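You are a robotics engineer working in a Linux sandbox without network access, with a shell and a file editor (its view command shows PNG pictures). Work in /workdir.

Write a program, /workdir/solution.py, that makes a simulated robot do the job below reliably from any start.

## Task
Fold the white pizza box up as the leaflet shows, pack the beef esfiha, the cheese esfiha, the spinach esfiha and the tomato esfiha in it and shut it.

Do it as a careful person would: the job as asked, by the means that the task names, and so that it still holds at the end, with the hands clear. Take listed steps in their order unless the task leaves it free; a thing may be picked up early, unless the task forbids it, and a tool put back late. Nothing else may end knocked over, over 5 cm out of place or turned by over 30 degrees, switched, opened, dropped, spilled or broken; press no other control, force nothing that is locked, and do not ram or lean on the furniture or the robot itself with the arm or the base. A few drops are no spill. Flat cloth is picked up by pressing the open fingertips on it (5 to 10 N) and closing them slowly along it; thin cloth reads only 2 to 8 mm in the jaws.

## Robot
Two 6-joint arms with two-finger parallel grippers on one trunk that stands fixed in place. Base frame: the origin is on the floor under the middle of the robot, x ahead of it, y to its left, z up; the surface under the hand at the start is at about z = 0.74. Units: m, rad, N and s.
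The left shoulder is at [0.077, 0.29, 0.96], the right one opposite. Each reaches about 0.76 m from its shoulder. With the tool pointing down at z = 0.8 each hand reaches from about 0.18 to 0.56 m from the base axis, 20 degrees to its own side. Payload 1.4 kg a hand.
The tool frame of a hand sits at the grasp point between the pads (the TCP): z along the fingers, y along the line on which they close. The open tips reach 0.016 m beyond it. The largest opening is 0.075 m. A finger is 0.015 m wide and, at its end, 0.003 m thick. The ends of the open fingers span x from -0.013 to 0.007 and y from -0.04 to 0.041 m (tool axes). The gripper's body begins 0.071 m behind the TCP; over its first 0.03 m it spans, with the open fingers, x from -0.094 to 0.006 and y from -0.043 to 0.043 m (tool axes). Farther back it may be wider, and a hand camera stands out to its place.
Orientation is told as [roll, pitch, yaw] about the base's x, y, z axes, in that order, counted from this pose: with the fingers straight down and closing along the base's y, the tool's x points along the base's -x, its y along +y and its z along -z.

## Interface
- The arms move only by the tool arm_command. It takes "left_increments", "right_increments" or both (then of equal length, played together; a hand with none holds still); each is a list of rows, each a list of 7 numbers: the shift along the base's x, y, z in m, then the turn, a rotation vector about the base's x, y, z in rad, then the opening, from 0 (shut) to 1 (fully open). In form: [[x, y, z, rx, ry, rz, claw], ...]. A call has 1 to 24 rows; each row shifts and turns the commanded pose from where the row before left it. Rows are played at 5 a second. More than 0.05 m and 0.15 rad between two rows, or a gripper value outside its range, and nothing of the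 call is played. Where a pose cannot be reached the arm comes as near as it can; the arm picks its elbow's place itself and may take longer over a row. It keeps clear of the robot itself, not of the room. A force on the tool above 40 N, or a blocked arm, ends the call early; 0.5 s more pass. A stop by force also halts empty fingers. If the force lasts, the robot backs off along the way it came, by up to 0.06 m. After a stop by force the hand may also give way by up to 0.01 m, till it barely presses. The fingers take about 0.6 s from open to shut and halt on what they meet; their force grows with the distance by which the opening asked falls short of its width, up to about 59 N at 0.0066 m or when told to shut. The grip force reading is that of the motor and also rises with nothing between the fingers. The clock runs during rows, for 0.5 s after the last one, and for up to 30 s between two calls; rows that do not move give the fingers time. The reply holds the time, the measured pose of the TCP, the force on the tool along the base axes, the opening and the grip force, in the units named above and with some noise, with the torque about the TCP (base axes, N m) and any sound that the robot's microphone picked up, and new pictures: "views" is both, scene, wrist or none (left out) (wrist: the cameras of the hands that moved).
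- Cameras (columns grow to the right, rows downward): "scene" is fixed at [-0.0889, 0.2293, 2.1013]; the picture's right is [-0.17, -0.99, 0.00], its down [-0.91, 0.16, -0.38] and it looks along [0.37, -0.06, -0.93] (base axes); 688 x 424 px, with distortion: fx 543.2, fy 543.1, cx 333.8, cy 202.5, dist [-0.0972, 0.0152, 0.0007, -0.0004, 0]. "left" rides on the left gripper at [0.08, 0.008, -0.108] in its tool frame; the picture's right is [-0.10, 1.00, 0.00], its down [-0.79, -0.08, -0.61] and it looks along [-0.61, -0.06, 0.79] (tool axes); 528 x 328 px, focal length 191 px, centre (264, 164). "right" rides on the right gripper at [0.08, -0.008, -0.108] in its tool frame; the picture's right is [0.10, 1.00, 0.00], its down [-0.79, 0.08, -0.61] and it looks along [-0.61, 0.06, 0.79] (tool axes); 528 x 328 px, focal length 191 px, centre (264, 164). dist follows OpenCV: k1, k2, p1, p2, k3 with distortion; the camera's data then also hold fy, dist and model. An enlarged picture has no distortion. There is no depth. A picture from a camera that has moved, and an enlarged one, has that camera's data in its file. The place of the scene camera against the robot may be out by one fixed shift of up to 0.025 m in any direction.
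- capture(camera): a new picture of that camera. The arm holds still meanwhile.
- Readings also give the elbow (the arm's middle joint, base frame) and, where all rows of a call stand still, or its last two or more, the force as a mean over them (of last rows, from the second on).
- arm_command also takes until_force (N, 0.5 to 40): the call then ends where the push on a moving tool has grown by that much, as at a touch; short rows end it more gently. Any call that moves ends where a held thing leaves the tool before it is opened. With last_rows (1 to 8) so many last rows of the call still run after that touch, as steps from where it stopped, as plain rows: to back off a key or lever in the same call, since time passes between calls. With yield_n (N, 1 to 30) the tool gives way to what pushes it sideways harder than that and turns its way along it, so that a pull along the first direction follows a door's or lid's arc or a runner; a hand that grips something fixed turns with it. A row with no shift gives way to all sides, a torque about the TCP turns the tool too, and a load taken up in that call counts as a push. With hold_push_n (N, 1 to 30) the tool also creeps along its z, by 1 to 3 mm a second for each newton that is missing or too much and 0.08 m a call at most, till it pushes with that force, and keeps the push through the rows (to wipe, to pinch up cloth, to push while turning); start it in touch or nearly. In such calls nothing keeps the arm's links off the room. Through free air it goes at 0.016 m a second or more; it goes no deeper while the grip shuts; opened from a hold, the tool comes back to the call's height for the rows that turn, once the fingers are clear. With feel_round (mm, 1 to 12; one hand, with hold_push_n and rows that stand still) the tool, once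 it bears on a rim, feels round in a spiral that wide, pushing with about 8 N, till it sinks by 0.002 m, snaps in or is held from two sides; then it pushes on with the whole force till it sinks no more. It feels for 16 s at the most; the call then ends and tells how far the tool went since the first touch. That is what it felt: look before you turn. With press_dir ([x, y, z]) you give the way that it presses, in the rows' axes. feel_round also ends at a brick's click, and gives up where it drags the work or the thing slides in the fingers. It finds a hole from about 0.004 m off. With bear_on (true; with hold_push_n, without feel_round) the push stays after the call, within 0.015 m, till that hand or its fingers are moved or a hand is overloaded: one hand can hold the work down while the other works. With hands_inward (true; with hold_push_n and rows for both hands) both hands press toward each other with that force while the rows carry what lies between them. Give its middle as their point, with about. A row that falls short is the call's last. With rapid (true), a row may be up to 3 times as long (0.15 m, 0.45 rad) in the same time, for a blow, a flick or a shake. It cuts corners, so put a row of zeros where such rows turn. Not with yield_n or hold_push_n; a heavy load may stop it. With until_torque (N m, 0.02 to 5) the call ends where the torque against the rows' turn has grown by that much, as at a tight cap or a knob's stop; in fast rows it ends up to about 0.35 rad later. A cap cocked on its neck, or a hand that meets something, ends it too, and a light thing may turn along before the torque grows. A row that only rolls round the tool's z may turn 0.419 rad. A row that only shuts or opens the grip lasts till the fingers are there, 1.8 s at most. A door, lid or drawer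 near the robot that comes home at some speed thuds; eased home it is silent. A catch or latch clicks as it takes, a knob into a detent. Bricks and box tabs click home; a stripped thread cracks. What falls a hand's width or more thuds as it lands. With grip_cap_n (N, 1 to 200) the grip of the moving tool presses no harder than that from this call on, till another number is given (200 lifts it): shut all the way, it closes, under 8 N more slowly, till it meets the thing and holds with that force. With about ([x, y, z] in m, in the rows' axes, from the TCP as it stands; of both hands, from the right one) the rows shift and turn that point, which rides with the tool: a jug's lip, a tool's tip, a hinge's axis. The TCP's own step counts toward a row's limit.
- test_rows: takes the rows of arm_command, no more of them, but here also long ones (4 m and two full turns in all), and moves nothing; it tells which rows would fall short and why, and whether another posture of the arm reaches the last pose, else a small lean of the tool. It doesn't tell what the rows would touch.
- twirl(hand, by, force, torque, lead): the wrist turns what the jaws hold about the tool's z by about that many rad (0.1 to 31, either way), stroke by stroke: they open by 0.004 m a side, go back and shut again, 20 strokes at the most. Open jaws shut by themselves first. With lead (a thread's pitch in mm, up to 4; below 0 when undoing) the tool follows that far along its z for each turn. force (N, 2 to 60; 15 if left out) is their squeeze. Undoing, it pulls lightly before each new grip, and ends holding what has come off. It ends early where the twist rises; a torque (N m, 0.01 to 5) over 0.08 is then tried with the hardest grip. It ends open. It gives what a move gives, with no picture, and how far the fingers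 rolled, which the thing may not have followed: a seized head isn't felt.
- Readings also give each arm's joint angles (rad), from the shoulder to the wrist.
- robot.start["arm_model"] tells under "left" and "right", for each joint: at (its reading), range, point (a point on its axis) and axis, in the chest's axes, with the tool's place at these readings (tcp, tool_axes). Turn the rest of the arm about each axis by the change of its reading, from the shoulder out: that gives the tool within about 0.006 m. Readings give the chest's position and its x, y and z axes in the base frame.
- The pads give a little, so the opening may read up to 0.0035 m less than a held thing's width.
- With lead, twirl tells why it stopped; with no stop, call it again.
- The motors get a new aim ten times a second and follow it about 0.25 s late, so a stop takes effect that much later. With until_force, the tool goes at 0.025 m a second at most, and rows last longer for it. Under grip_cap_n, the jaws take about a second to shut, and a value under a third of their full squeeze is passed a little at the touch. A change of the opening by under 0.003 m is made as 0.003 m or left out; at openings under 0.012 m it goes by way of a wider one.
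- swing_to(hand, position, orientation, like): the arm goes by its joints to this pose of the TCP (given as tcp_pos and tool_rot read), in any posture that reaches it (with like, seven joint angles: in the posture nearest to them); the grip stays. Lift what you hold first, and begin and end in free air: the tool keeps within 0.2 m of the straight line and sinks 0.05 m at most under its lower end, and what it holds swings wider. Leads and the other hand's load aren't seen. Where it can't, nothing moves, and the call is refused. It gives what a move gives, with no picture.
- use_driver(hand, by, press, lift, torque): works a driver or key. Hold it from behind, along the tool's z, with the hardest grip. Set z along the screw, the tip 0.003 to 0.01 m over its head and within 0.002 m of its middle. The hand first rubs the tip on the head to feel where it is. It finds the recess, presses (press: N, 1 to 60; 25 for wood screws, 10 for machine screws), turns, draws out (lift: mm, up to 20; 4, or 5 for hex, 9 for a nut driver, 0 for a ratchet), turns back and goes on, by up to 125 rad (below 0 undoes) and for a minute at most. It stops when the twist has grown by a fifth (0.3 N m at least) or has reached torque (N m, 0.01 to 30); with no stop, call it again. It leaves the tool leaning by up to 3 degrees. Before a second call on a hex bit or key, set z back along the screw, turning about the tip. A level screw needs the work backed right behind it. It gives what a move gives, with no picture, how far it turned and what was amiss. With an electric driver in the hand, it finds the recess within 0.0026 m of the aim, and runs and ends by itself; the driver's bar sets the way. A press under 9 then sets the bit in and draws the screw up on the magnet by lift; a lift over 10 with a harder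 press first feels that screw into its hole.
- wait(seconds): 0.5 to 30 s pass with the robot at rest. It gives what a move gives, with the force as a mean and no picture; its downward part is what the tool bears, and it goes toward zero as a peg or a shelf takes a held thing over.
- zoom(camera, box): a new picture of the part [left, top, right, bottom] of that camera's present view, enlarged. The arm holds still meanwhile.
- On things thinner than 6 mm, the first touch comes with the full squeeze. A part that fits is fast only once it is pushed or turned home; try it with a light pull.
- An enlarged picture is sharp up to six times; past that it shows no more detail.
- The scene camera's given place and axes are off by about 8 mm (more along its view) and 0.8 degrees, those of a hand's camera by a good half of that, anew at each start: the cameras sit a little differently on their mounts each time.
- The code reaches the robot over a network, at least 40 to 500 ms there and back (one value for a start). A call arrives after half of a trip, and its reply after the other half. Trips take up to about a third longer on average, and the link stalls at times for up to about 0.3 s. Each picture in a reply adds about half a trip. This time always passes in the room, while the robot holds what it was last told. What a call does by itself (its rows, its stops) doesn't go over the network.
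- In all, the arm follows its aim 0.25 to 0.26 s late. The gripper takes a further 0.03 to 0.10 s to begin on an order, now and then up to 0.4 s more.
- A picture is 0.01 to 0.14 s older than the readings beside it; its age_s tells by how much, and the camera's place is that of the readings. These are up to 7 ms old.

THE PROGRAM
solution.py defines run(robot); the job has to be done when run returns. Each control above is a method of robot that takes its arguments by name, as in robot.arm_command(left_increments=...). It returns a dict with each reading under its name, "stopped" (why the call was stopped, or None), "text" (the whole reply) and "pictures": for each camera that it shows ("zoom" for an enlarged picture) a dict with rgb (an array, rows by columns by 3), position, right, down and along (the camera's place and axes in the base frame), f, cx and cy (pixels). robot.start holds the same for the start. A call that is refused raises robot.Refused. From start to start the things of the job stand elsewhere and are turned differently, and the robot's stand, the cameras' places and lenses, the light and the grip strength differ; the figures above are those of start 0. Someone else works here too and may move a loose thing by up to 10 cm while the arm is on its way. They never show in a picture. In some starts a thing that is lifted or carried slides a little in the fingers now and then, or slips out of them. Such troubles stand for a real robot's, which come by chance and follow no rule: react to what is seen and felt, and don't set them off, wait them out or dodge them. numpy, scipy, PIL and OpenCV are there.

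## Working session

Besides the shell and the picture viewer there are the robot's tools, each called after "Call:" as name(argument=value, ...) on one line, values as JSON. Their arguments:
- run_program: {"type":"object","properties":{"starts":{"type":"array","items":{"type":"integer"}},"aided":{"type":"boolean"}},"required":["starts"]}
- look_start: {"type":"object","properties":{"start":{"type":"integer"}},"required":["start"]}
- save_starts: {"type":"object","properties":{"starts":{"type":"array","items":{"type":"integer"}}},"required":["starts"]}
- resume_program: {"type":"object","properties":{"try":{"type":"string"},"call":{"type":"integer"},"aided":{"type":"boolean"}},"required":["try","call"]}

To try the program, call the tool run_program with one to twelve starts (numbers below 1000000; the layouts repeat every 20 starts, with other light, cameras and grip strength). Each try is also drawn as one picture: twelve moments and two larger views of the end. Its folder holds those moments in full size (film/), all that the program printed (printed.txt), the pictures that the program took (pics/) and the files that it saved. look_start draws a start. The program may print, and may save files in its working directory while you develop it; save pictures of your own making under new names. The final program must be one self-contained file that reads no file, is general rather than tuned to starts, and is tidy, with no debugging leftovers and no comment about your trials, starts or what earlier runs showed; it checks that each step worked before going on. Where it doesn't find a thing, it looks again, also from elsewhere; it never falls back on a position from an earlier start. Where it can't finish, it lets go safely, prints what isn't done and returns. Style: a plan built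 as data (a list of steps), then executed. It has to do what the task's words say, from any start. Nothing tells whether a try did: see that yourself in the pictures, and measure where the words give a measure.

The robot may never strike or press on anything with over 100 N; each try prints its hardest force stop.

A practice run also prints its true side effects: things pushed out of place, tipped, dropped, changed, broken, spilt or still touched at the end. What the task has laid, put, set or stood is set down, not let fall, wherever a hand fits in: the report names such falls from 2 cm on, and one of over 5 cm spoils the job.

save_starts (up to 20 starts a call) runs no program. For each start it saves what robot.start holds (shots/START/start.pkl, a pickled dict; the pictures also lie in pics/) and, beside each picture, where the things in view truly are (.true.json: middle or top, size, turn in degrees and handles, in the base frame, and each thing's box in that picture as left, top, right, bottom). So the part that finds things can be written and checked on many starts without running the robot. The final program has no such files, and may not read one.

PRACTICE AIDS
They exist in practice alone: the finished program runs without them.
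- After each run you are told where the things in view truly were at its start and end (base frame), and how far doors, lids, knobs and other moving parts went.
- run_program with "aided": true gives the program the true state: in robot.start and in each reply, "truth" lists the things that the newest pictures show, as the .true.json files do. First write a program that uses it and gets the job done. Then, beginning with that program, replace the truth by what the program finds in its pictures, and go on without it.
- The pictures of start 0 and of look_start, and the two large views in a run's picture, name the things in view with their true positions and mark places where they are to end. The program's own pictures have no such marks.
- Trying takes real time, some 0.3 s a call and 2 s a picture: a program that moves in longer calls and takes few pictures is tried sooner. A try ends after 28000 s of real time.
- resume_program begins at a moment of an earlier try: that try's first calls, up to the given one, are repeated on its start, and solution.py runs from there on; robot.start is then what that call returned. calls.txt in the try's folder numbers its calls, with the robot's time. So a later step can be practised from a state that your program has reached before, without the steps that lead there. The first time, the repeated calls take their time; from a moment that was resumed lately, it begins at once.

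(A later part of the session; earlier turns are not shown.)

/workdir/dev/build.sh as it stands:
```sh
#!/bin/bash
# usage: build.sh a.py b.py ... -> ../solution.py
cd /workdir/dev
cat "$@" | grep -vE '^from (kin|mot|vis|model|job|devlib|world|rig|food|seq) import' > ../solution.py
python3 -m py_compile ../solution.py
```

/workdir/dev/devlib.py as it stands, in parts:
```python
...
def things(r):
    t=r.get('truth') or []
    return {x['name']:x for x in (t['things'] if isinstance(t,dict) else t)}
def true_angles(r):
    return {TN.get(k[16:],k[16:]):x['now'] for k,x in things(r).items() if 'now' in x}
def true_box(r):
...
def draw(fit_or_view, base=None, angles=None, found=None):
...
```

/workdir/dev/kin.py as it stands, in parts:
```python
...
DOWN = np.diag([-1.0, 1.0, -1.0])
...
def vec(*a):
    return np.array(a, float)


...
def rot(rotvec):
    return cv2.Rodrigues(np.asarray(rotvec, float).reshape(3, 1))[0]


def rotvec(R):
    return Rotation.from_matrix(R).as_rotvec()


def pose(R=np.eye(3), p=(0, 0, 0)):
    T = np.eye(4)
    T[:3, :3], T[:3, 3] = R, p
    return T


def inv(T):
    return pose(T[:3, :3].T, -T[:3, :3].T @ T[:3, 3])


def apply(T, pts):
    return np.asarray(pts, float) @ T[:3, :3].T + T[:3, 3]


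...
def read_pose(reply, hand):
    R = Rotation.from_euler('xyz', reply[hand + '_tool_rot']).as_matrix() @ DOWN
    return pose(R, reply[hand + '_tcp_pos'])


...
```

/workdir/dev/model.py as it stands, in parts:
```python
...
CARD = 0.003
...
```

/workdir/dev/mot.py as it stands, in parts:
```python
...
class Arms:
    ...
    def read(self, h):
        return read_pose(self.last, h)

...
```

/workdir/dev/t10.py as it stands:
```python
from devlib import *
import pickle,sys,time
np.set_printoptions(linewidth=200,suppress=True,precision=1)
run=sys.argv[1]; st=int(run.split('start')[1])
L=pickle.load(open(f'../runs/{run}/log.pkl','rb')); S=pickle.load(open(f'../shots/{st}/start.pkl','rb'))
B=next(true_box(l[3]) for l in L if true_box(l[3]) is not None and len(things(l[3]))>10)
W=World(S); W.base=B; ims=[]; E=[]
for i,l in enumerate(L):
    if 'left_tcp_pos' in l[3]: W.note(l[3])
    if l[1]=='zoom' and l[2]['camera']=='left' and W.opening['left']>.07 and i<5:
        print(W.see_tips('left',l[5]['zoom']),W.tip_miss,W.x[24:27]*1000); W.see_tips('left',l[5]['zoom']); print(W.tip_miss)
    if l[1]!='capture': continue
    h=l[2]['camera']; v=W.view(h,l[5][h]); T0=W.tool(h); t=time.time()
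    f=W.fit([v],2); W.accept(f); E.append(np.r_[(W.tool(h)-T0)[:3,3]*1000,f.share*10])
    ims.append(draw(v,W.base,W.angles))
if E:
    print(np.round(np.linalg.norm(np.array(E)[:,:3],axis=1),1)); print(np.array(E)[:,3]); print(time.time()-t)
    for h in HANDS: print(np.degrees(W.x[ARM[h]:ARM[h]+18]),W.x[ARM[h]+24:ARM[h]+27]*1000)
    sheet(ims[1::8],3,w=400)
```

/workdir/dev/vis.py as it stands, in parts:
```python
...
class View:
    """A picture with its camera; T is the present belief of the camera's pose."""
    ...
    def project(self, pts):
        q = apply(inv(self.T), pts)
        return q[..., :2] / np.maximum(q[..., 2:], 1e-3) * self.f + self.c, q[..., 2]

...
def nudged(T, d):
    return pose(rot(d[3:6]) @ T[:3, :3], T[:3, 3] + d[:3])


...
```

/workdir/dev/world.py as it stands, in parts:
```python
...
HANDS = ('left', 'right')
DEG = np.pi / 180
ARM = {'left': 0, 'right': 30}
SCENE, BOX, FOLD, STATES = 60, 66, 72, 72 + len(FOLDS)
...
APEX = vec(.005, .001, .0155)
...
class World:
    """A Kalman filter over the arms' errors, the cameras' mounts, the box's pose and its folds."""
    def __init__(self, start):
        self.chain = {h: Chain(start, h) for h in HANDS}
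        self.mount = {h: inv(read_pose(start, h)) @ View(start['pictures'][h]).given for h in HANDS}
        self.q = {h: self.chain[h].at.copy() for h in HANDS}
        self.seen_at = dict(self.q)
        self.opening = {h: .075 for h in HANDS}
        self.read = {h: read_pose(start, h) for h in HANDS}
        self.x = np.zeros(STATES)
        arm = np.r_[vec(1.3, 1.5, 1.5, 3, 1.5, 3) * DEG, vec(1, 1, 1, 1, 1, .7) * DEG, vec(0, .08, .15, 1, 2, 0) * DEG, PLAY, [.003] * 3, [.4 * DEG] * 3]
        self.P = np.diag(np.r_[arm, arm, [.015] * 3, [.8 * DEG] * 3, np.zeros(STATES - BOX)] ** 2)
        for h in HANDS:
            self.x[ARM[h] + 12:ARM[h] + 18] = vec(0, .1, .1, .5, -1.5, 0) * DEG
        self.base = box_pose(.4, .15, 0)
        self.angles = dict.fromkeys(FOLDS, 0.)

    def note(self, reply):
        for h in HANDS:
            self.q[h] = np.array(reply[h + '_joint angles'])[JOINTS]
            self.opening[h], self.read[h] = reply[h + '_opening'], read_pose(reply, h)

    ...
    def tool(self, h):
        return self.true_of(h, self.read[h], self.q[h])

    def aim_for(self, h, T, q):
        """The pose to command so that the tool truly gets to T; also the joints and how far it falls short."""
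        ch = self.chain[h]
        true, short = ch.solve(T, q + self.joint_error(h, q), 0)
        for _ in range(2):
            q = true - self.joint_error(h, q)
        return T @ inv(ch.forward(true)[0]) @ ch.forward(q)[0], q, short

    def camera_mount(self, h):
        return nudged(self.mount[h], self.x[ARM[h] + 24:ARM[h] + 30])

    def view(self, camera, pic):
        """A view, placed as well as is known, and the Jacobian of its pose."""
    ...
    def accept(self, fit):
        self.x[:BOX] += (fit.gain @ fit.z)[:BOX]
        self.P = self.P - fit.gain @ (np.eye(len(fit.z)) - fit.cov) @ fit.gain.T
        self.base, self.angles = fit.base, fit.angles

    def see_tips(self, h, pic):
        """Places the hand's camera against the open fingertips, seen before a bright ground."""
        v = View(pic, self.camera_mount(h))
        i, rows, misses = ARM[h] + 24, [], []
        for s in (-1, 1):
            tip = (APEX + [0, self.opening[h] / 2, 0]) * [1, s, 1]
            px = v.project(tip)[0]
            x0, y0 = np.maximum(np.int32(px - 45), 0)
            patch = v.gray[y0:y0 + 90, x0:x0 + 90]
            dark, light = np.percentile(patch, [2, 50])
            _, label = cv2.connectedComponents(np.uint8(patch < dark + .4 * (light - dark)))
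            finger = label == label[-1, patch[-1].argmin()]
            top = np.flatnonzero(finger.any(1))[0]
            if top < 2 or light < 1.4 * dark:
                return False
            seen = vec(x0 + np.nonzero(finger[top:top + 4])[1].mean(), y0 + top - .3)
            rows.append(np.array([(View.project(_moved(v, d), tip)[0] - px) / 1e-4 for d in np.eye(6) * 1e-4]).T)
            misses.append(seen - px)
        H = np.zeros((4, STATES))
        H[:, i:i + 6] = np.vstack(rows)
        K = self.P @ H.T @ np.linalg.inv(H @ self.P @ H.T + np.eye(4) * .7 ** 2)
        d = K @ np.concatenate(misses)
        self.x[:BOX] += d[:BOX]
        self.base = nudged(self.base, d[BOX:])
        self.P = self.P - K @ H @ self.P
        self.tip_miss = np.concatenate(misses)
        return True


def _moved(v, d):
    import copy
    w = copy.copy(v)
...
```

```bash
cd /workdir/dev; python3 - <<'E'
s=open('world.py').read()
s=s.replace("""            self.x[ARM[h] + 12:ARM[h] + 18] = vec(0, .1, .1, .5, -1.5, 0) * DEG
""","""            self.x[ARM[h] + 12:ARM[h] + 18] = vec(0, .1, .1, .4, -.5, 0) * DEG
            s, along = slice(ARM[h] + 24, ARM[h] + 27), self.mount[h][:3, 2]
            self.P[s, s] += np.outer(along, along) * .006 ** 2
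        along = start['pictures']['scene']['along']
        self.P[SCENE:SCENE + 3, SCENE:SCENE + 3] += np.outer(along, along) * .015 ** 2
""")
a=s.index("    def see_tips")
s=s[:a]+'''    def see_tips(self, h, pic):
        """Places the hand's camera against the open fingertips, seen before a bright ground."""
        v = View(pic, self.camera_mount(h))
        tips = (APEX + [0, self.opening[h] / 2, 0]) * vec((1, -1, 1), (1, 1, 1))
        seen = []
        for px in v.project(tips)[0]:
            x0, y0 = np.maximum(np.int32(px - 50), 0)
            patch = v.gray[y0:y0 + 100, x0:x0 + 100]
            dark, light = np.percentile(patch, [2, 70])
            _, label = cv2.connectedComponents(np.uint8(patch < dark + .3 * (light - dark)))
            finger = label == label[-1, patch[-1].argmin()]
            top = np.flatnonzero(finger.any(1))[0]
            if top < 2 or light < 1.4 * dark:
                return False
            seen += [x0 + np.nonzero(finger[top:top + 4])[1].mean(), y0 + top - .8]

        def shown(d):
            v.T = nudged(self.camera_mount(h), d)
            return v.project(tips)[0].ravel()
        s, d, H = slice(ARM[h] + 24, ARM[h] + 30), np.zeros(STATES), np.zeros((4, STATES))
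        for _ in range(3):
            H[:, s] = np.array([(shown(d[s] + e) - shown(d[s])) / 1e-4 for e in np.eye(6) * 1e-4]).T
            K = self.P @ H.T @ np.linalg.inv(H @ self.P @ H.T + np.eye(4) * .7 ** 2)
            d = K @ (seen - shown(d[s]) + H @ d)
        self.tip_miss = seen - shown(d[s])
        if np.abs(self.tip_miss).max() > 3:
            return False
        self.x[:BOX] += d[:BOX]
        self.base, self.P = nudged(self.base, d[BOX:]), self.P - K @ H @ self.P
        return True
'''
open('world.py','w').write(s)
E
cat > rig.py <<'E'
from world import *

TIP = vec(0, 0, .016)


def down(yaw=0., tilt=0., toward=0.):
    """Fingers down, turned by yaw, then leant so that they point toward a compass direction (degrees)."""
    return rot(tilt * DEG * vec(np.sin(toward * DEG), -np.cos(toward * DEG), 0)) @ rot([0, 0, yaw * DEG]) @ DOWN


class Rig:
    """Moves the hands to true poses and keeps the world model up to date."""

    def __init__(self, robot):
        self.robot, self.last = robot, robot.start
        self.world = World(robot.start)
        self.aim = {h: read_pose(robot.start, h) for h in HANDS}
        self.goal = {h: self.aim[h].copy() for h in HANDS}
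        self.grip = dict.fromkeys(HANDS, 1.)

    def call(self, name, **kw):
        reply = getattr(self.robot, name)(**kw)
        if 'left_tcp_pos' in reply:
            self.last = reply
            self.world.note(reply)
        return reply

    def play(self, paths, step=.03, turn=.12, **kw):
        """paths: hand -> list of (true pose, opening or None), played together. Returns why it stopped, or None."""
        rows, q = {h: [] for h in paths}, dict(self.world.q)
        for points in zip(*paths.values()):
            legs = {}
            for h, (T, grip) in zip(paths, points):
                aim, q[h], short = self.world.aim_for(h, T, q[h])
                if short > .003:
                    print('short', h, round(short, 3), np.round(q[h], 2))
                grip = self.grip[h] if grip is None else grip
                legs[h] = aim[:3, 3] - self.aim[h][:3, 3], rotvec(aim[:3, :3] @ self.aim[h][:3, :3].T), self.grip[h], grip
                self.aim[h], self.goal[h], self.grip[h] = aim, T, grip
            n = int(max(max(np.linalg.norm(s) / step, np.linalg.norm(r) / turn) for s, r, _, _ in legs.values())) + 1
            for h, (s, r, g0, g1) in legs.items():
                rows[h] += [[*(s / n).tolist(), *(r / n).tolist(), float(np.clip(g0 + (g1 - g0) * (i + 1) / n, 0, 1))] for i in range(n)]
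        for i in range(0, len(rows[h]), 24):
            reply = self.call('arm_command', **{h + '_increments': r[i:i + 24] for h, r in rows.items()}, **kw)
            if reply['stopped']:
                for h in rows:
                    self.aim[h], self.goal[h] = self.world.read[h].copy(), self.world.tool(h)
                return reply['stopped']

    def go(self, h, T, grip=None, **kw):
        return self.play({h: [(T, grip)]}, **kw)

    def picture(self, camera):
        return self.world.view(camera, self.call('capture', camera=camera)['pictures'][camera])

    def look(self, *cameras, tries=1):
        self.call('wait', seconds=.5)
        fit = self.world.fit([self.picture(c) for c in cameras], tries)
        if fit.share > .5:
            self.world.accept(fit)
        return fit

    def at(self, u, v, z, R, point=TIP):
        """The tool pose that puts a point of the hand at (u, v) of the box, z above the table; R in the box's axes."""
        B = self.world.base
        R = B[:3, :3] @ R
        return pose(R, apply(B, [u, v, z - CARD / 2]) - R @ point)
E
cat > devrig.py <<'E'
from devlib import *
from rig import *
import pickle, os, time
np.set_printoptions(linewidth=200, suppress=True, precision=1)
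class DevRig(Rig):
    def __init__(self, robot, resume=None):
        self.log=[]; self.n=0; self.n_img=0; self.quiet=False
        if resume:
            d=pickle.load(open(resume,'rb'))
            class Fake: start=d['start']
            Rig.__init__(self,Fake); self.robot=robot; self.start=d['start']
            for k,v in d['world'].items(): setattr(self.world,k,v)
            for k,v in d['rig'].items(): setattr(self,k,v)
            if 'left_tcp_pos' in robot.start: self.last=robot.start; self.world.note(robot.start)
        else:
            Rig.__init__(self,robot); self.start=robot.start
    def mark(self,name):
        w={k:v for k,v in vars(self.world).items() if k not in('chain',)}
        r={k:v for k,v in vars(self).items() if k not in('robot','world','log','start','n_img')}
        pickle.dump(dict(start=self.start,world=w,rig=r),open(f'state_{self.n}.pkl','wb')); print(f'== {name} @call {self.n}')
    def call(self,name,**kw):
        before=dict(x=self.world.x.copy(),P=self.world.P.astype('f4'),base=self.world.base.copy(),angles=dict(self.world.angles),seen_at=dict(self.world.seen_at)) if name in('capture','zoom') else None
        r=Rig.call(self,name,**kw); self.n+=1
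        self.log.append((self.n,name,{k:v for k,v in kw.items() if 'incr' not in k},{k:v for k,v in r.items() if k!='pictures'},before,r.get('pictures')))
        self.reply=r
        if r.get('stopped'): print('STOP',self.n,r['stopped'])
        for line in r['text'].split('\n'):
            if any(w in line.lower() for w in('sound','click','thud','heard')): print('HEARD',self.n,line)
        return r
    def look(self,*cameras,**kw):
        T0={h:self.world.tool(h) for h in HANDS}
        f=Rig.look(self,*cameras,**kw)
        cv2.imwrite(f'fit_{self.n:03d}.jpg',np.hstack([cv2.resize(draw(v,f.base,f.angles),(528,328)) for v in f.views])[...,::-1])
        if not self.quiet: print('look',self.n,'%.2f'%f.share,*[str((self.world.tool(h)-T0[h])[:3,3]*1000) for h in cameras if h in HANDS],{k:round(a) for k,a in f.angles.items() if abs(a)>2})
        return f
    def tip(self,h,point=TIP):
        B=true_box(self.reply); B=self.world.base if B is None else B
        return (apply(inv(B)@self.world.tool(h),point)+[0,0,CARD/2])*1000
    def say(self,tag,*hands):
        B=true_box(self.reply); T=things(self.reply).get('white pizza box',{})
        s='' if B is None else 'box%s t%s'%(np.r_[(B-self.world.base)[:2,3]*1000,np.degrees(rotvec(B[:3,:3]@self.world.base[:3,:3].T)[2])],T.get('tilt'))
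        print(self.n,tag,*['%s%s F%s'%(h[0],self.tip(h),np.round(self.last.get(h+'_mean force',self.last[h+'_force']))) for h in hands],s,{k:round(a) for k,a in true_angles(self.reply).items() if abs(a)>1})
    def save(self):
        pickle.dump(self.log,open('log.pkl','wb'))
def calibrate(A):
    W=A.world; W.base=true_box(A.start)
    park={'left':pose(down(30),[0.25,0.5,.95]),'right':pose(down(0),[0.3,-0.3,.95])}
    A.go('right',park['right'])
    for h,ps in (('left',[(0,.08,.14,down(-30)),(0,.05,.04,down(0)),(-.02,0,.1,down(60)),(0,0,.08,down(-80))]),('right',[(0,-.08,.14,down(70,20,70)),(0,-.06,.04,down(70,20,70)),(0,-.12,.08,down(10,10,70))])):
        for i,p in enumerate(ps):
            A.go(h,A.at(*p),1); A.look(h,tries=2)
            if i==1:
                ok=W.see_tips(h,A.call('zoom',camera=h,box=[170,110,358,227])['pictures']['zoom']); print('tips',ok,W.tip_miss,W.x[ARM[h]+24:ARM[h]+27]*1000)
        A.go(h,pose(A.goal[h][:3,:3],A.goal[h][:3,3]+[0,0,.08])); A.go(h,park[h])
E
cat > e5.py <<'E'
def run(robot):
    A=DevRig(robot); W=A.world
    calibrate(A); A.mark('calibrated')
    R=down(70,25,90)
    A.go('right',A.at(0,-.05,.08,R),0); A.go('right',A.at(0,-.05,.015,R),0); A.look('right')
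    for z in (8,6,4,2,0,-2,-4,-6):
        A.go('right',A.at(0,-.05,z/1000,R),0); A.call('wait',seconds=.5); A.say('z%d'%z,'right')
    A.look('right'); A.say('pressed','right')
    R=down(90)
    A.go('left',A.at(-.145,.02,.08,R),0); A.go('left',A.at(-.145,.02,.012,R),0); A.look('left')
    for z in (5,3,1,-1,-3):
        A.go('left',A.at(-.145,.02,z/1000,R),0); A.call('wait',seconds=.5); A.say('z%d'%z,'left')
    A.look('left'); A.say('pressed','left')
    A.go('left',A.at(-.145,.02,.0005,R),0); A.mark('ready')
    for u,z in ((142,.5),(140,.5),(138,.5),(136,.5),(136,3),(136,6),(135,10),(133,15)):
        A.go('left',A.at(-u/1000,.02,z/1000,R),0); A.say('u%d z%d'%(u,z),'left')
    A.call('capture',camera='scene')
    A.save()
E
cat > b.sh <<'E'
#!/bin/bash
cd /workdir/dev; sed -i 's/(kin|mot|/(devrig|kin|mot|/;s/devrig|devrig|/devrig|/' build.sh; ./build.sh kin.py model.py vis.py world.py rig.py devlib.py devrig.py "$@"
E
chmod +x b.sh; ./b.sh e5.py; python3 t10.py 007_start17
```

```text
True [-0.   0.1  0.  -0.1] [-8.9  1.5  7. ]
[ 0.1  0.1 -0.1 -0.1]
```

Call:
run_program(starts=[17], aided=true)

```text
start 17: the program ran to its end; ended at 86 s after 76 calls; force stops 0; side effects: esfiha box is still touched; picture: runs/008_start17/film.png
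truly, at the start (base frame, m): white pizza box middle [0.381, 0.153, 0.741], turned 14.0 degrees; beef esfiha middle [0.253, -0.211, 0.752], turned -97.0 degrees; white pizza box inside top [0.381, 0.155, 0.743], turned 14.0 degrees; cheese esfiha middle [0.327, -0.163, 0.752], turned -27.0 degrees; spinach esfiha middle [0.388, -0.227, 0.752], turned 43.0 degrees; tomato esfiha middle [0.462, -0.179, 0.752], turned 113.0 degrees; esfiha tray middle [0.358, -0.195, 0.744], turned -97.0 degrees; white pizza box left side middle [0.269, 0.125, 0.741], turned to 0.0 degrees (shut 90.0, open 0.0); white pizza box left front ear middle [0.299, 0.006, 0.741], turned to -0.0 degrees (shut 90.0, open 0.0); white pizza box front wall middle [0.41, 0.036, 0.741], turned to -0.0 degrees (shut 90.0, open 0.0); white pizza box wall top middle [0.417, 0.009, 0.741], turned to -0.0 degrees (shut 90.0, open 0.0); white pizza box inner wall middle [0.424, -0.017, 0.741], turned to 0.0 degrees (shut 90.0, open 0.0); white pizza box left back ear middle [0.24, 0.242, 0.741], turned to 0.0 degrees (shut 90.0, open 0.0); white pizza box back wall middle [0.352, 0.27, 0.741], turned to -0.0 degrees (shut 90.0, open 0.0); white pizza box right side middle [0.494, 0.181, 0.741], turned to 0.0 degrees (shut 90.0, open 0.0); white pizza box right front ear middle [0.523, 0.062, 0.741], turned to -0.0 degrees (shut 90.0, open 0.0)
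truly, at the end (base frame, m): white pizza box middle [0.381, 0.153, 0.741], turned 14.0 degrees; white pizza box inside top [0.381, 0.155, 0.743], turned 14.0 degrees; cheese esfiha middle [0.327, -0.163, 0.752], turned -27.0 degrees; spinach esfiha middle [0.388, -0.227, 0.752], turned 43.0 degrees; tomato esfiha middle [0.462, -0.179, 0.752], turned 113.0 degrees; white pizza box front wall middle [0.411, 0.036, 0.741], turned to 0.0 degrees (shut 90.0, open 0.0); white pizza box left back ear middle [0.24, 0.242, 0.741], turned to 0.0 degrees (shut 90.0, open 0.0); white pizza box left side middle [0.269, 0.125, 0.741], turned to 0.0 degrees (shut 90.0, open 0.0); white pizza box wall top middle [0.417, 0.01, 0.741], turned to -0.0 degrees (shut 90.0, open 0.0); white pizza box inner wall middle [0.424, -0.017, 0.742], turned to -0.0 degrees (shut 90.0, open 0.0); white pizza box right side middle [0.494, 0.181, 0.741], turned to 0.0 degrees (shut 90.0, open 0.0); white pizza box right front ear middle [0.523, 0.062, 0.741], turned to 0.0 degrees (shut 90.0, open 0.0); white pizza box left front ear middle [0.299, 0.007, 0.741], turned to 0.0 degrees (shut 90.0, open 0.0); white pizza box back wall middle [0.352, 0.271, 0.741], turned to 0.0 degrees (shut 90.0, open 0.0); white pizza box left lid wing middle [0.221, 0.36, 0.741], turned to 0.0 degrees (shut 90.0, open 0.0); white pizza box right back ear middle [0.465, 0.298, 0.741], turned to 0.0 degrees (shut 90.0, open 0.0)
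truly, parts that move: white pizza box left side turns from 90 (shut) to 0 (open) degrees: 0 at the start, 0 to 0 on the way, 0 at the end; white pizza box left front ear turns from 90 (shut) to 0 (open) degrees: -0 at the start, -0 to -0 on the way, 0 at the end; white pizza box front wall turns from 90 (shut) to 0 (open) degrees: -0 at the start, -0 to -0 on the way, 0 at the end; white pizza box wall top turns from 90 (shut) to 0 (open) degrees: -0 at the start, -0 to -0 on the way, -0 at the end; white pizza box inner wall turns from 90 (shut) to 0 (open) degrees: 0 at the start, 0 to 0 on the way, -0 at the end; white pizza box left back ear turns from 90 (shut) to 0 (open) degrees: 0 at the start, 0 to 0 on the way, 0 at the end; white pizza box back wall turns from 90 (shut) to 0 (open) degrees: -0 at the start, -0 to -0 on the way, 0 at the end; white pizza box right side turns from 90 (shut) to 0 (open) degrees: 0 at the start, 0 to 0 on the way, 0 at the end
0.2] {}
tips True [ 0.1 -0.1 -0.2  0.2] [ 3.3 -0.1 -5.2]
look 26 0.96 [-1.6  3.2  1.1] {}
== calibrated @call 28
look 32 0.93 [ 0.8 -2.2  0. ] {}
34 z8 r[ -2.2 -51.2   9.9] F[-3. -3.  1.] box[0. 0. 0.] t0 {}
36 z6 r[ -2.3 -50.9   8.8] F[-1. -1.  1.] box[0. 0. 0.] t0 {}
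38 z4 r[ -2.7 -51.2   6.8] F[1. 1. 2.] box[0. 0. 0.] t0 {}
40 z2 r[ -2.3 -51.5   6.2] F[-3. -4.  4.] box[0. 0. 0.] t0 {}
42 z0 r[ -2.8 -51.    5.6] F[-3. -4.  7.] box[0. 0. 0.] t0 {}
44 z-2 r[ -2.9 -51.2   5.2] F[-3. -4.  9.] box[0. 0. 0.] t0 {}
46 z-4 r[ -3.1 -50.8   5. ] F[-2. -3. 10.] box[0. 0. 0.] t0 {}
48 z-6 r[ -3.2 -50.9   4.7] F[ 2.  0. 12.] box[0. 0. 0.] t0 {}
look 50 0.90 [ 1.6 -0.8  1.4] {}
50 pressed r[ -1.8 -52.1   6.1] F[ 2.  0. 12.] box[0. 0. 0.] t0 {}
short left 0.076 [ 0.6 -0.1  2.5  0.7  1.6  2. ]
short left 0.076 [0.6 0.2 2.7 0.3 1.6 2. ]
look 54 0.94 [-1.6 -0.2 -0.3] {}
short left 0.076 [0.6 0.2 2.7 0.3 1.6 2. ]
56 z5 l[-130.2   62.    21.1] F[-1. -0.  1.] box[0. 0. 0.] t0 {}
short left 0.076 [0.6 0.2 2.7 0.2 1.6 2. ]
58 z3 l[-130.2   61.9   17.7] F[ 0. -0.  1.] box[0. 0. 0.] t0 {}
short left 0.076 [0.6 0.2 2.7 0.2 1.6 2. ]
60 z1 l[-131.4   62.5   16.1] F[-0.  0.  1.] box[0. 0. 0.] t0 {}
short left 0.076 [0.6 0.2 2.7 0.2 1.6 2. ]
62 z-1 l[-132.5   62.4   13.9] F[0. 1. 1.] box[0. 0. 0.] t0 {}
short left 0.076 [0.6 0.2 2.7 0.2 1.6 2. ]
64 z-3 l[-131.8   61.7   11.8] F[-0.  1.  1.] box[0.  0.2 0. ] t0 {}
look 66 0.95 [0.3 0.3 0.2] {}
66 pressed l[-131.4   61.9   12.1] F[-0.  1.  1.] box[0.  0.2 0. ] t0 {}
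short left 0.076 [0.6 0.2 2.7 0.2 1.6 2. ]
== ready @call 67
short left 0.074 [0.6 0.2 2.7 0.2 1.6 2. ]
68 u142 z0 l[-128.4   61.1   14.1] F[-1.  0.  1.] box[0.  0.2 0. ] t0 {}
short left 0.072 [0.6 0.2 2.6 0.2 1.6 2. ]
69 u140 z0 l[-125.7   61.6   14.7] F[-2. -0.  1.] box[0.  0.2 0. ] t0 {}
short left 0.071 [0.6 0.2 2.6 0.2 1.6 2. ]
70 u138 z0 l[-124.6   62.6   13.7] F[-1.  0.  0.] box[0.  0.2 0. ] t0 {}
short left 0.07 [0.6 0.2 2.6 0.2 1.6 2. ]
71 u136 z0 l[-120.9   61.8   14.6] F[-2.  0.  0.] box[0.  0.2 0. ] t0 {}
short left 0.07 [0.6 0.2 2.6 0.3 1.6 2. ]
72 u136 z3 l[-121.1   61.8   16.5] F[ 1. -1. -2.] box[0.  0.2 0. ] t0 {}
short left 0.07 [0.6 0.2 2.6 0.3 1.6 2. ]
73 u136 z6 l[-122.1   61.3   19.1] F[ 0. -0. -2.] box[0.  0.2 0. ] t0 {}
short left 0.069 [0.6 0.2 2.6 0.3 1.6 2. ]
74 u135 z10 l[-120.6   61.4   23.5] F[ 0. -1. -3.] box[0.  0.2 0. ] t0 {}
short left 0.068 [0.6 0.2 2.6 0.3 1.6 2. ]
75 u133 z15 l[-118.6   61.6   28.6] F[-1. -1. -2.] box[0.  0.2 0. ] t0 {}
```

```bash
cd /workdir/runs/008*; head -c 5000 printed.txt
```

```text
look 4 0.96 [7.2 1.8 1.9] {}
look 7 0.96 [-3.6  2.5  2.6] {}
tips True [-0.1  0.1  0.  -0.1] [-8.5  1.3  6.9]
look 11 0.97 [ 0.8 -0.3 -0.8] {}
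look 14 0.98 [0.9 2.8 0.1] {}
look 19 0.97 [  2.7 -20.2   4.6] {}
look 22 0.95 [ 1.2 -1.9 -0.2] {}
tips True [ 0.1 -0.1 -0.2  0.2] [ 3.3 -0.1 -5.2]
look 26 0.96 [-1.6  3.2  1.1] {}
== calibrated @call 28
look 32 0.93 [ 0.8 -2.2  0. ] {}
34 z8 r[ -2.2 -51.2   9.9] F[-3. -3.  1.] box[0. 0. 0.] t0 {}
36 z6 r[ -2.3 -50.9   8.8] F[-1. -1.  1.] box[0. 0. 0.] t0 {}
38 z4 r[ -2.7 -51.2   6.8] F[1. 1. 2.] box[0. 0. 0.] t0 {}
40 z2 r[ -2.3 -51.5   6.2] F[-3. -4.  4.] box[0. 0. 0.] t0 {}
42 z0 r[ -2.8 -51.    5.6] F[-3. -4.  7.] box[0. 0. 0.] t0 {}
44 z-2 r[ -2.9 -51.2   5.2] F[-3. -4.  9.] box[0. 0. 0.] t0 {}
46 z-4 r[ -3.1 -50.8   5. ] F[-2. -3. 10.] box[0. 0. 0.] t0 {}
48 z-6 r[ -3.2 -50.9   4.7] F[ 2.  0. 12.] box[0. 0. 0.] t0 {}
look 50 0.90 [ 1.6 -0.8  1.4] {}
50 pressed r[ -1.8 -52.1   6.1] F[ 2.  0. 12.] box[0. 0. 0.] t0 {}
short left 0.076 [ 0.6 -0.1  2.5  0.7  1.6  2. ]
short left 0.076 [0.6 0.2 2.7 0.3 1.6 2. ]
look 54 0.94 [-1.6 -0.2 -0.3] {}
short left 0.076 [0.6 0.2 2.7 0.3 1.6 2. ]
56 z5 l[-130.2   62.    21.1] F[-1. -0.  1.] box[0. 0. 0.] t0 {}
short left 0.076 [0.6 0.2 2.7 0.2 1.6 2. ]
58 z3 l[-130.2   61.9   17.7] F[ 0. -0.  1.] box[0. 0. 0.] t0 {}
short left 0.076 [0.6 0.2 2.7 0.2 1.6 2. ]
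60 z1 l[-131.4   62.5   16.1] F[-0.  0.  1.] box[0. 0. 0.] t0 {}
short left 0.076 [0.6 0.2 2.7 0.2 1.6 2. ]
62 z-1 l[-132.5   62.4   13.9] F[0. 1. 1.] box[0. 0. 0.] t0 {}
short left 0.076 [0.6 0.2 2.7 0.2 1.6 2. ]
64 z-3 l[-131.8   61.7   11.8] F[-0.  1.  1.] box[0.  0.2 0. ] t0 {}
look 66 0.95 [0.3 0.3 0.2] {}
66 pressed l[-131.4   61.9   12.1] F[-0.  1.  1.] box[0.  0.2 0. ] t0 {}
short left 0.076 [0.6 0.2 2.7 0.2 1.6 2. ]
== ready @call 67
short left 0.074 [0.6 0.2 2.7 0.2 1.6 2. ]
68 u142 z0 l[-128.4   61.1   14.1] F[-1.  0.  1.] box[0.  0.2 0. ] t0 {}
short left 0.072 [0.6 0.2 2.6 0.2 1.6 2. ]
69 u140 z0 l[-125.7   61.6   14.7] F[-2. -0.  1.] box[0.  0.2 0. ] t0 {}
short left 0.071 [0.6 0.2 2.6 0.2 1.6 2. ]
70 u138 z0 l[-124.6   62.6   13.7] F[-1.  0.  0.] box[0.  0.2 0. ] t0 {}
short left 0.07 [0.6 0.2 2.6 0.2 1.6 2. ]
71 u136 z0 l[-120.9   61.8   14.6] F[-2.  0.  0.] box[0.  0.2 0. ] t0 {}
short left 0.07 [0.6 0.2 2.6 0.3 1.6 2. ]
72 u136 z3 l[-121.1   61.8   16.5] F[ 1. -1. -2.] box[0.  0.2 0. ] t0 {}
short left 0.07 [0.6 0.2 2.6 0.3 1.6 2. ]
73 u136 z6 l[-122.1   61.3   19.1] F[ 0. -0. -2.] box[0.  0.2 0. ] t0 {}
short left 0.069 [0.6 0.2 2.6 0.3 1.6 2. ]
74 u135 z10 l[-120.6   61.4   23.5] F[ 0. -1. -3.] box[0.  0.2 0. ] t0 {}
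short left 0.068 [0.6 0.2 2.6 0.3 1.6 2. ]
75 u133 z15 l[-118.6   61.6   28.6] F[-1. -1. -2.] box[0.  0.2 0. ] t0 {}
```

```bash
cd /workdir; ls; ls dev runs; wc -l dev/*.py
```

```text
__pycache__
dev
pics
runs
shots
solution.py
start0
dev:
b.sh
ba.py
ba2.py
build.sh
devlib.py
devrig.py
e1.py
e2.py
e3.py
e4.py
e5.py
kin.py
model.py
mont.py
mot.py
rig.py
t1.py
t10.py
t11.py
t2.py
t3.py
t4.py
t5.py
t6.py
t7.py
t8.py
t9.py
vis.py
world.py

runs:
002_start11
003_start17
004_start17
005_start0
005_start17
006_start17
007_start17
008_start17
   20 dev/ba.py
   29 dev/ba2.py
   33 dev/devlib.py
   54 dev/devrig.py
   17 dev/e1.py
   19 dev/e2.py
   12 dev/e3.py
   19 dev/e4.py
   18 dev/e5.py
   88 dev/kin.py
   57 dev/model.py
    9 dev/mont.py
   69 dev/mot.py
   67 dev/rig.py
   18 dev/t1.py
   19 dev/t10.py
    9 dev/t11.py
   19 dev/t2.py
   26 dev/t3.py
   17 dev/t4.py
   24 dev/t5.py
   38 dev/t6.py
   23 dev/t7.py
   10 dev/t8.py
   33 dev/t9.py
  237 dev/vis.py
  169 dev/world.py
 1153 total
```

```bash
cd /workdir/dev; cat kin.py model.py rig.py
```

```text
import numpy as np, cv2
from scipy.spatial.transform import Rotation

DOWN = np.diag([-1.0, 1.0, -1.0])
JOINTS = [0, 1, 3, 4, 5, 6]


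def vec(*a):
    return np.array(a, float)


def unit(v):
    return np.asarray(v, float) / np.linalg.norm(v)


def rot(rotvec):
    return cv2.Rodrigues(np.asarray(rotvec, float).reshape(3, 1))[0]


def rotvec(R):
    return Rotation.from_matrix(R).as_rotvec()


def pose(R=np.eye(3), p=(0, 0, 0)):
    T = np.eye(4)
    T[:3, :3], T[:3, 3] = R, p
    return T


def inv(T):
    return pose(T[:3, :3].T, -T[:3, :3].T @ T[:3, 3])


def apply(T, pts):
    return np.asarray(pts, float) @ T[:3, :3].T + T[:3, 3]


def turn_about(point, axis, angle):
    R = rot(np.asarray(axis, float) * angle)
    return pose(R, np.asarray(point, float) - R @ np.asarray(point, float))


def read_pose(reply, hand):
    R = Rotation.from_euler('xyz', reply[hand + '_tool_rot']).as_matrix() @ DOWN
    return pose(R, reply[hand + '_tcp_pos'])


class Chain:
    """Kinematics of one arm, from the robot's own model."""

    def __init__(self, start, hand):
        m = start['arm_model'][hand]
        self.at = np.array(m['at'])[JOINTS]
        self.range = np.array(m['range'])[JOINTS]
        self.points = np.array(m['point'])[JOINTS] + start['chest position']
        self.axes = np.array([unit(m['axis'][j]) for j in JOINTS])
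        u, _, vt = np.linalg.svd(np.array(m['tool_axes']).T)
        self.tool = pose(u @ vt, np.array(m['tcp']) + start['chest position'])

    def frames(self, q):
        T, out = np.eye(4), []
        for p, a, d in zip(self.points, self.axes, q - self.at):
            T = T @ turn_about(p, a, d)
            out.append(T)
        return out

    def forward(self, q):
        """Tool pose and its Jacobian (shift, turn)."""
        F = self.frames(q)
        T = F[-1] @ self.tool
        axes = np.array([f[:3, :3] @ a for f, a in zip(F, self.axes)])
        points = np.array([apply(f, p) for f, p in zip(F, self.points)])
        return T, np.vstack([np.cross(axes, T[:3, 3] - points).T, axes.T])

    def solve(self, goal, q, margin=0.03):
        """Joint angles for a pose, and what is left of the way there."""
        q = np.array(q, float)
        w = vec(1, 1, 1, .2, .2, .2)
        for _ in range(40):
            T, J = self.forward(q)
            e = np.r_[goal[:3, 3] - T[:3, 3], rotvec(goal[:3, :3] @ T[:3, :3].T)] * w
            if np.linalg.norm(e) < 2e-4:
                break
            J = J * w[:, None]
            step = np.linalg.solve(J.T @ J + 1e-4 * np.eye(6), J.T @ e)
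            step *= min(1, .4 / np.abs(step).max())
            q = np.clip(q + step, self.range[:, 0] + margin, self.range[:, 1] - margin)
        return q, np.linalg.norm(e)
from kin import *

TABLE = 0.74
CARD = 0.003


def _panels():
    """The die-cut in mm: name -> (parent, hinge point, hinge axis, outline). u across, v toward the lid."""
    def both(half):
        return half + [(-u, v) for u, v in half[::-1]]
    P = {
        'base': (None, (0, 0), (1, 0), both([(91.5, -96.6), (91.5, 96.6)])),
        'front': ('base', (0, -96.6), (-1, 0), both([(91.6, -144.5), (91.6, -96.6)])),
        'top': ('front', (0, -144.5), (-1, 0), both([(88.5, -151.4), (88.5, -144.5)])),
        'inner': ('top', (0, -151.4), (-1, 0), both([(33, -197), (35, -200), (65.5, -200), (67.5, -197), (85.8, -197), (88.5, -151.4)])),
        'back': ('base', (0, 96.6), (1, 0), both([(90.4, 96.6), (90.4, 144.7)])),
        'lid': ('back', (0, 144.7), (1, 0), both([(87, 144.7), (87, 327.5)])),
        'flap': ('lid', (0, 327.5), (1, 0), both([(82, 327.5), (70.6, 366.7)])),
    }
    for s, tag in ((-1, 'N'), (1, 'F')):
        def side(pts):
            return [(s * u, v) for u, v in pts][::s]
        P['side' + tag] = ('base', (s * 91.5, 0), (0, -s), side([(91.5, -93.3), (139.2, -93.3), (139.2, 93.3), (91.5, 93.3)]))
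        P['fear' + tag] = ('side' + tag, (s * 116, -93.2), (-1, 0), side([(94.3, -152.8), (127, -152.8), (137.3, -133), (137.3, -93.2), (94.3, -93.2)]))
        P['bear' + tag] = ('side' + tag, (s * 116, 93.2), (1, 0), side([(94.3, 93.2), (137.3, 93.2), (137.3, 128.4), (127.2, 148.4), (94.3, 148.4)]))
        P['wing' + tag] = ('lid', (s * 87, 236), (0, -s), side([(87, 150.8), (94.5, 152.2), (103, 157.8), (110.7, 166.9), (119, 179.3), (126.6, 194), (126.6, 304.5), (87, 320)]))
    return {k: (p, vec(*h, 0) / 1000, vec(*a, 0), np.array(o, float) / 1000) for k, (p, h, a, o) in P.items()}


PANELS = _panels()
FOLDS = [k for k in PANELS if k != 'base']


def panel_poses(base, angles):
    """Pose of each panel's middle plane (flat coordinates -> world); angles in degrees."""
    out = {'base': base}
    for name in FOLDS:
        parent, point, axis, _ = PANELS[name]
        out[name] = out[parent] @ turn_about(point, axis, np.radians(angles.get(name, 0)))
    return out


def box_pose(x, y, yaw):
    return pose(rot([0, 0, yaw]), [x, y, TABLE + CARD / 2])


def block(xs, ys, zs):
    return vec(*[(x, y, z) for x in xs for y in ys for z in zs])


def hand_shapes(opening):
    """Convex parts of a hand, in tool coordinates."""
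    cuts = [block((-.006, .007), (0, .002), (.016,)), block((-.036, .007), (0, .008), (-.014,)),
            np.r_[block((-.075, .008), (0,), (-.05,)), block((-.075, -.004), (.035,), (-.055,))], block((-.094, .008), (0, .035), (-.068,))]
    fingers = [(np.r_[a, b] + [0, opening / 2, 0]) * [1, s, 1] for a, b in zip(cuts, cuts[1:]) for s in (-1, 1)]
    return fingers + [block((-.094, .008), (-.052, .052), (-.062, -.085)), block((-.09, -.012), (-.033, .033), (-.085, -.18)),
                      block((-.02, .08), (-.012, .012), (-.125, -.135)), block((.065, .11), (-.022, .022), (-.095, -.14))]
from world import *

TIP = vec(0, 0, .016)


def down(yaw=0., tilt=0., toward=0.):
    """Fingers down, turned by yaw, then leant so that they point toward a compass direction (degrees)."""
    return rot(tilt * DEG * vec(np.sin(toward * DEG), -np.cos(toward * DEG), 0)) @ rot([0, 0, yaw * DEG]) @ DOWN


class Rig:
    """Moves the hands to true poses and keeps the world model up to date."""

    def __init__(self, robot):
        self.robot, self.last = robot, robot.start
        self.world = World(robot.start)
        self.aim = {h: read_pose(robot.start, h) for h in HANDS}
        self.goal = {h: self.aim[h].copy() for h in HANDS}
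        self.grip = dict.fromkeys(HANDS, 1.)

    def call(self, name, **kw):
        reply = getattr(self.robot, name)(**kw)
        if 'left_tcp_pos' in reply:
            self.last = reply
            self.world.note(reply)
        return reply

    def play(self, paths, step=.03, turn=.12, **kw):
        """paths: hand -> list of (true pose, opening or None), played together. Returns why it stopped, or None."""
        rows, q = {h: [] for h in paths}, dict(self.world.q)
        for points in zip(*paths.values()):
            legs = {}
            for h, (T, grip) in zip(paths, points):
                aim, q[h], short = self.world.aim_for(h, T, q[h])
                if short > .003:
                    print('short', h, round(short, 3), np.round(q[h], 2))
                grip = self.grip[h] if grip is None else grip
                legs[h] = aim[:3, 3] - self.aim[h][:3, 3], rotvec(aim[:3, :3] @ self.aim[h][:3, :3].T), self.grip[h], grip
                self.aim[h], self.goal[h], self.grip[h] = aim, T, grip
            n = int(max(max(np.linalg.norm(s) / step, np.linalg.norm(r) / turn) for s, r, _, _ in legs.values())) + 1
            for h, (s, r, g0, g1) in legs.items():
                rows[h] += [[*(s / n).tolist(), *(r / n).tolist(), float(np.clip(g0 + (g1 - g0) * (i + 1) / n, 0, 1))] for i in range(n)]
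        for i in range(0, len(rows[h]), 24):
            reply = self.call('arm_command', **{h + '_increments': r[i:i + 24] for h, r in rows.items()}, **kw)
            if reply['stopped']:
                for h in rows:
                    self.aim[h], self.goal[h] = self.world.read[h].copy(), self.world.tool(h)
                return reply['stopped']

    def go(self, h, T, grip=None, **kw):
        return self.play({h: [(T, grip)]}, **kw)

    def picture(self, camera):
        return self.world.view(camera, self.call('capture', camera=camera)['pictures'][camera])

    def look(self, *cameras, tries=1):
        self.call('wait', seconds=.5)
        fit = self.world.fit([self.picture(c) for c in cameras], tries)
        if fit.share > .5:
            self.world.accept(fit)
        return fit

    def at(self, u, v, z, R, point=TIP):
        """The tool pose that puts a point of the hand at (u, v) of the box, z above the table; R in the box's axes."""
        B = self.world.base
        R = B[:3, :3] @ R
        return pose(R, apply(B, [u, v, z - CARD / 2]) - R @ point)
```

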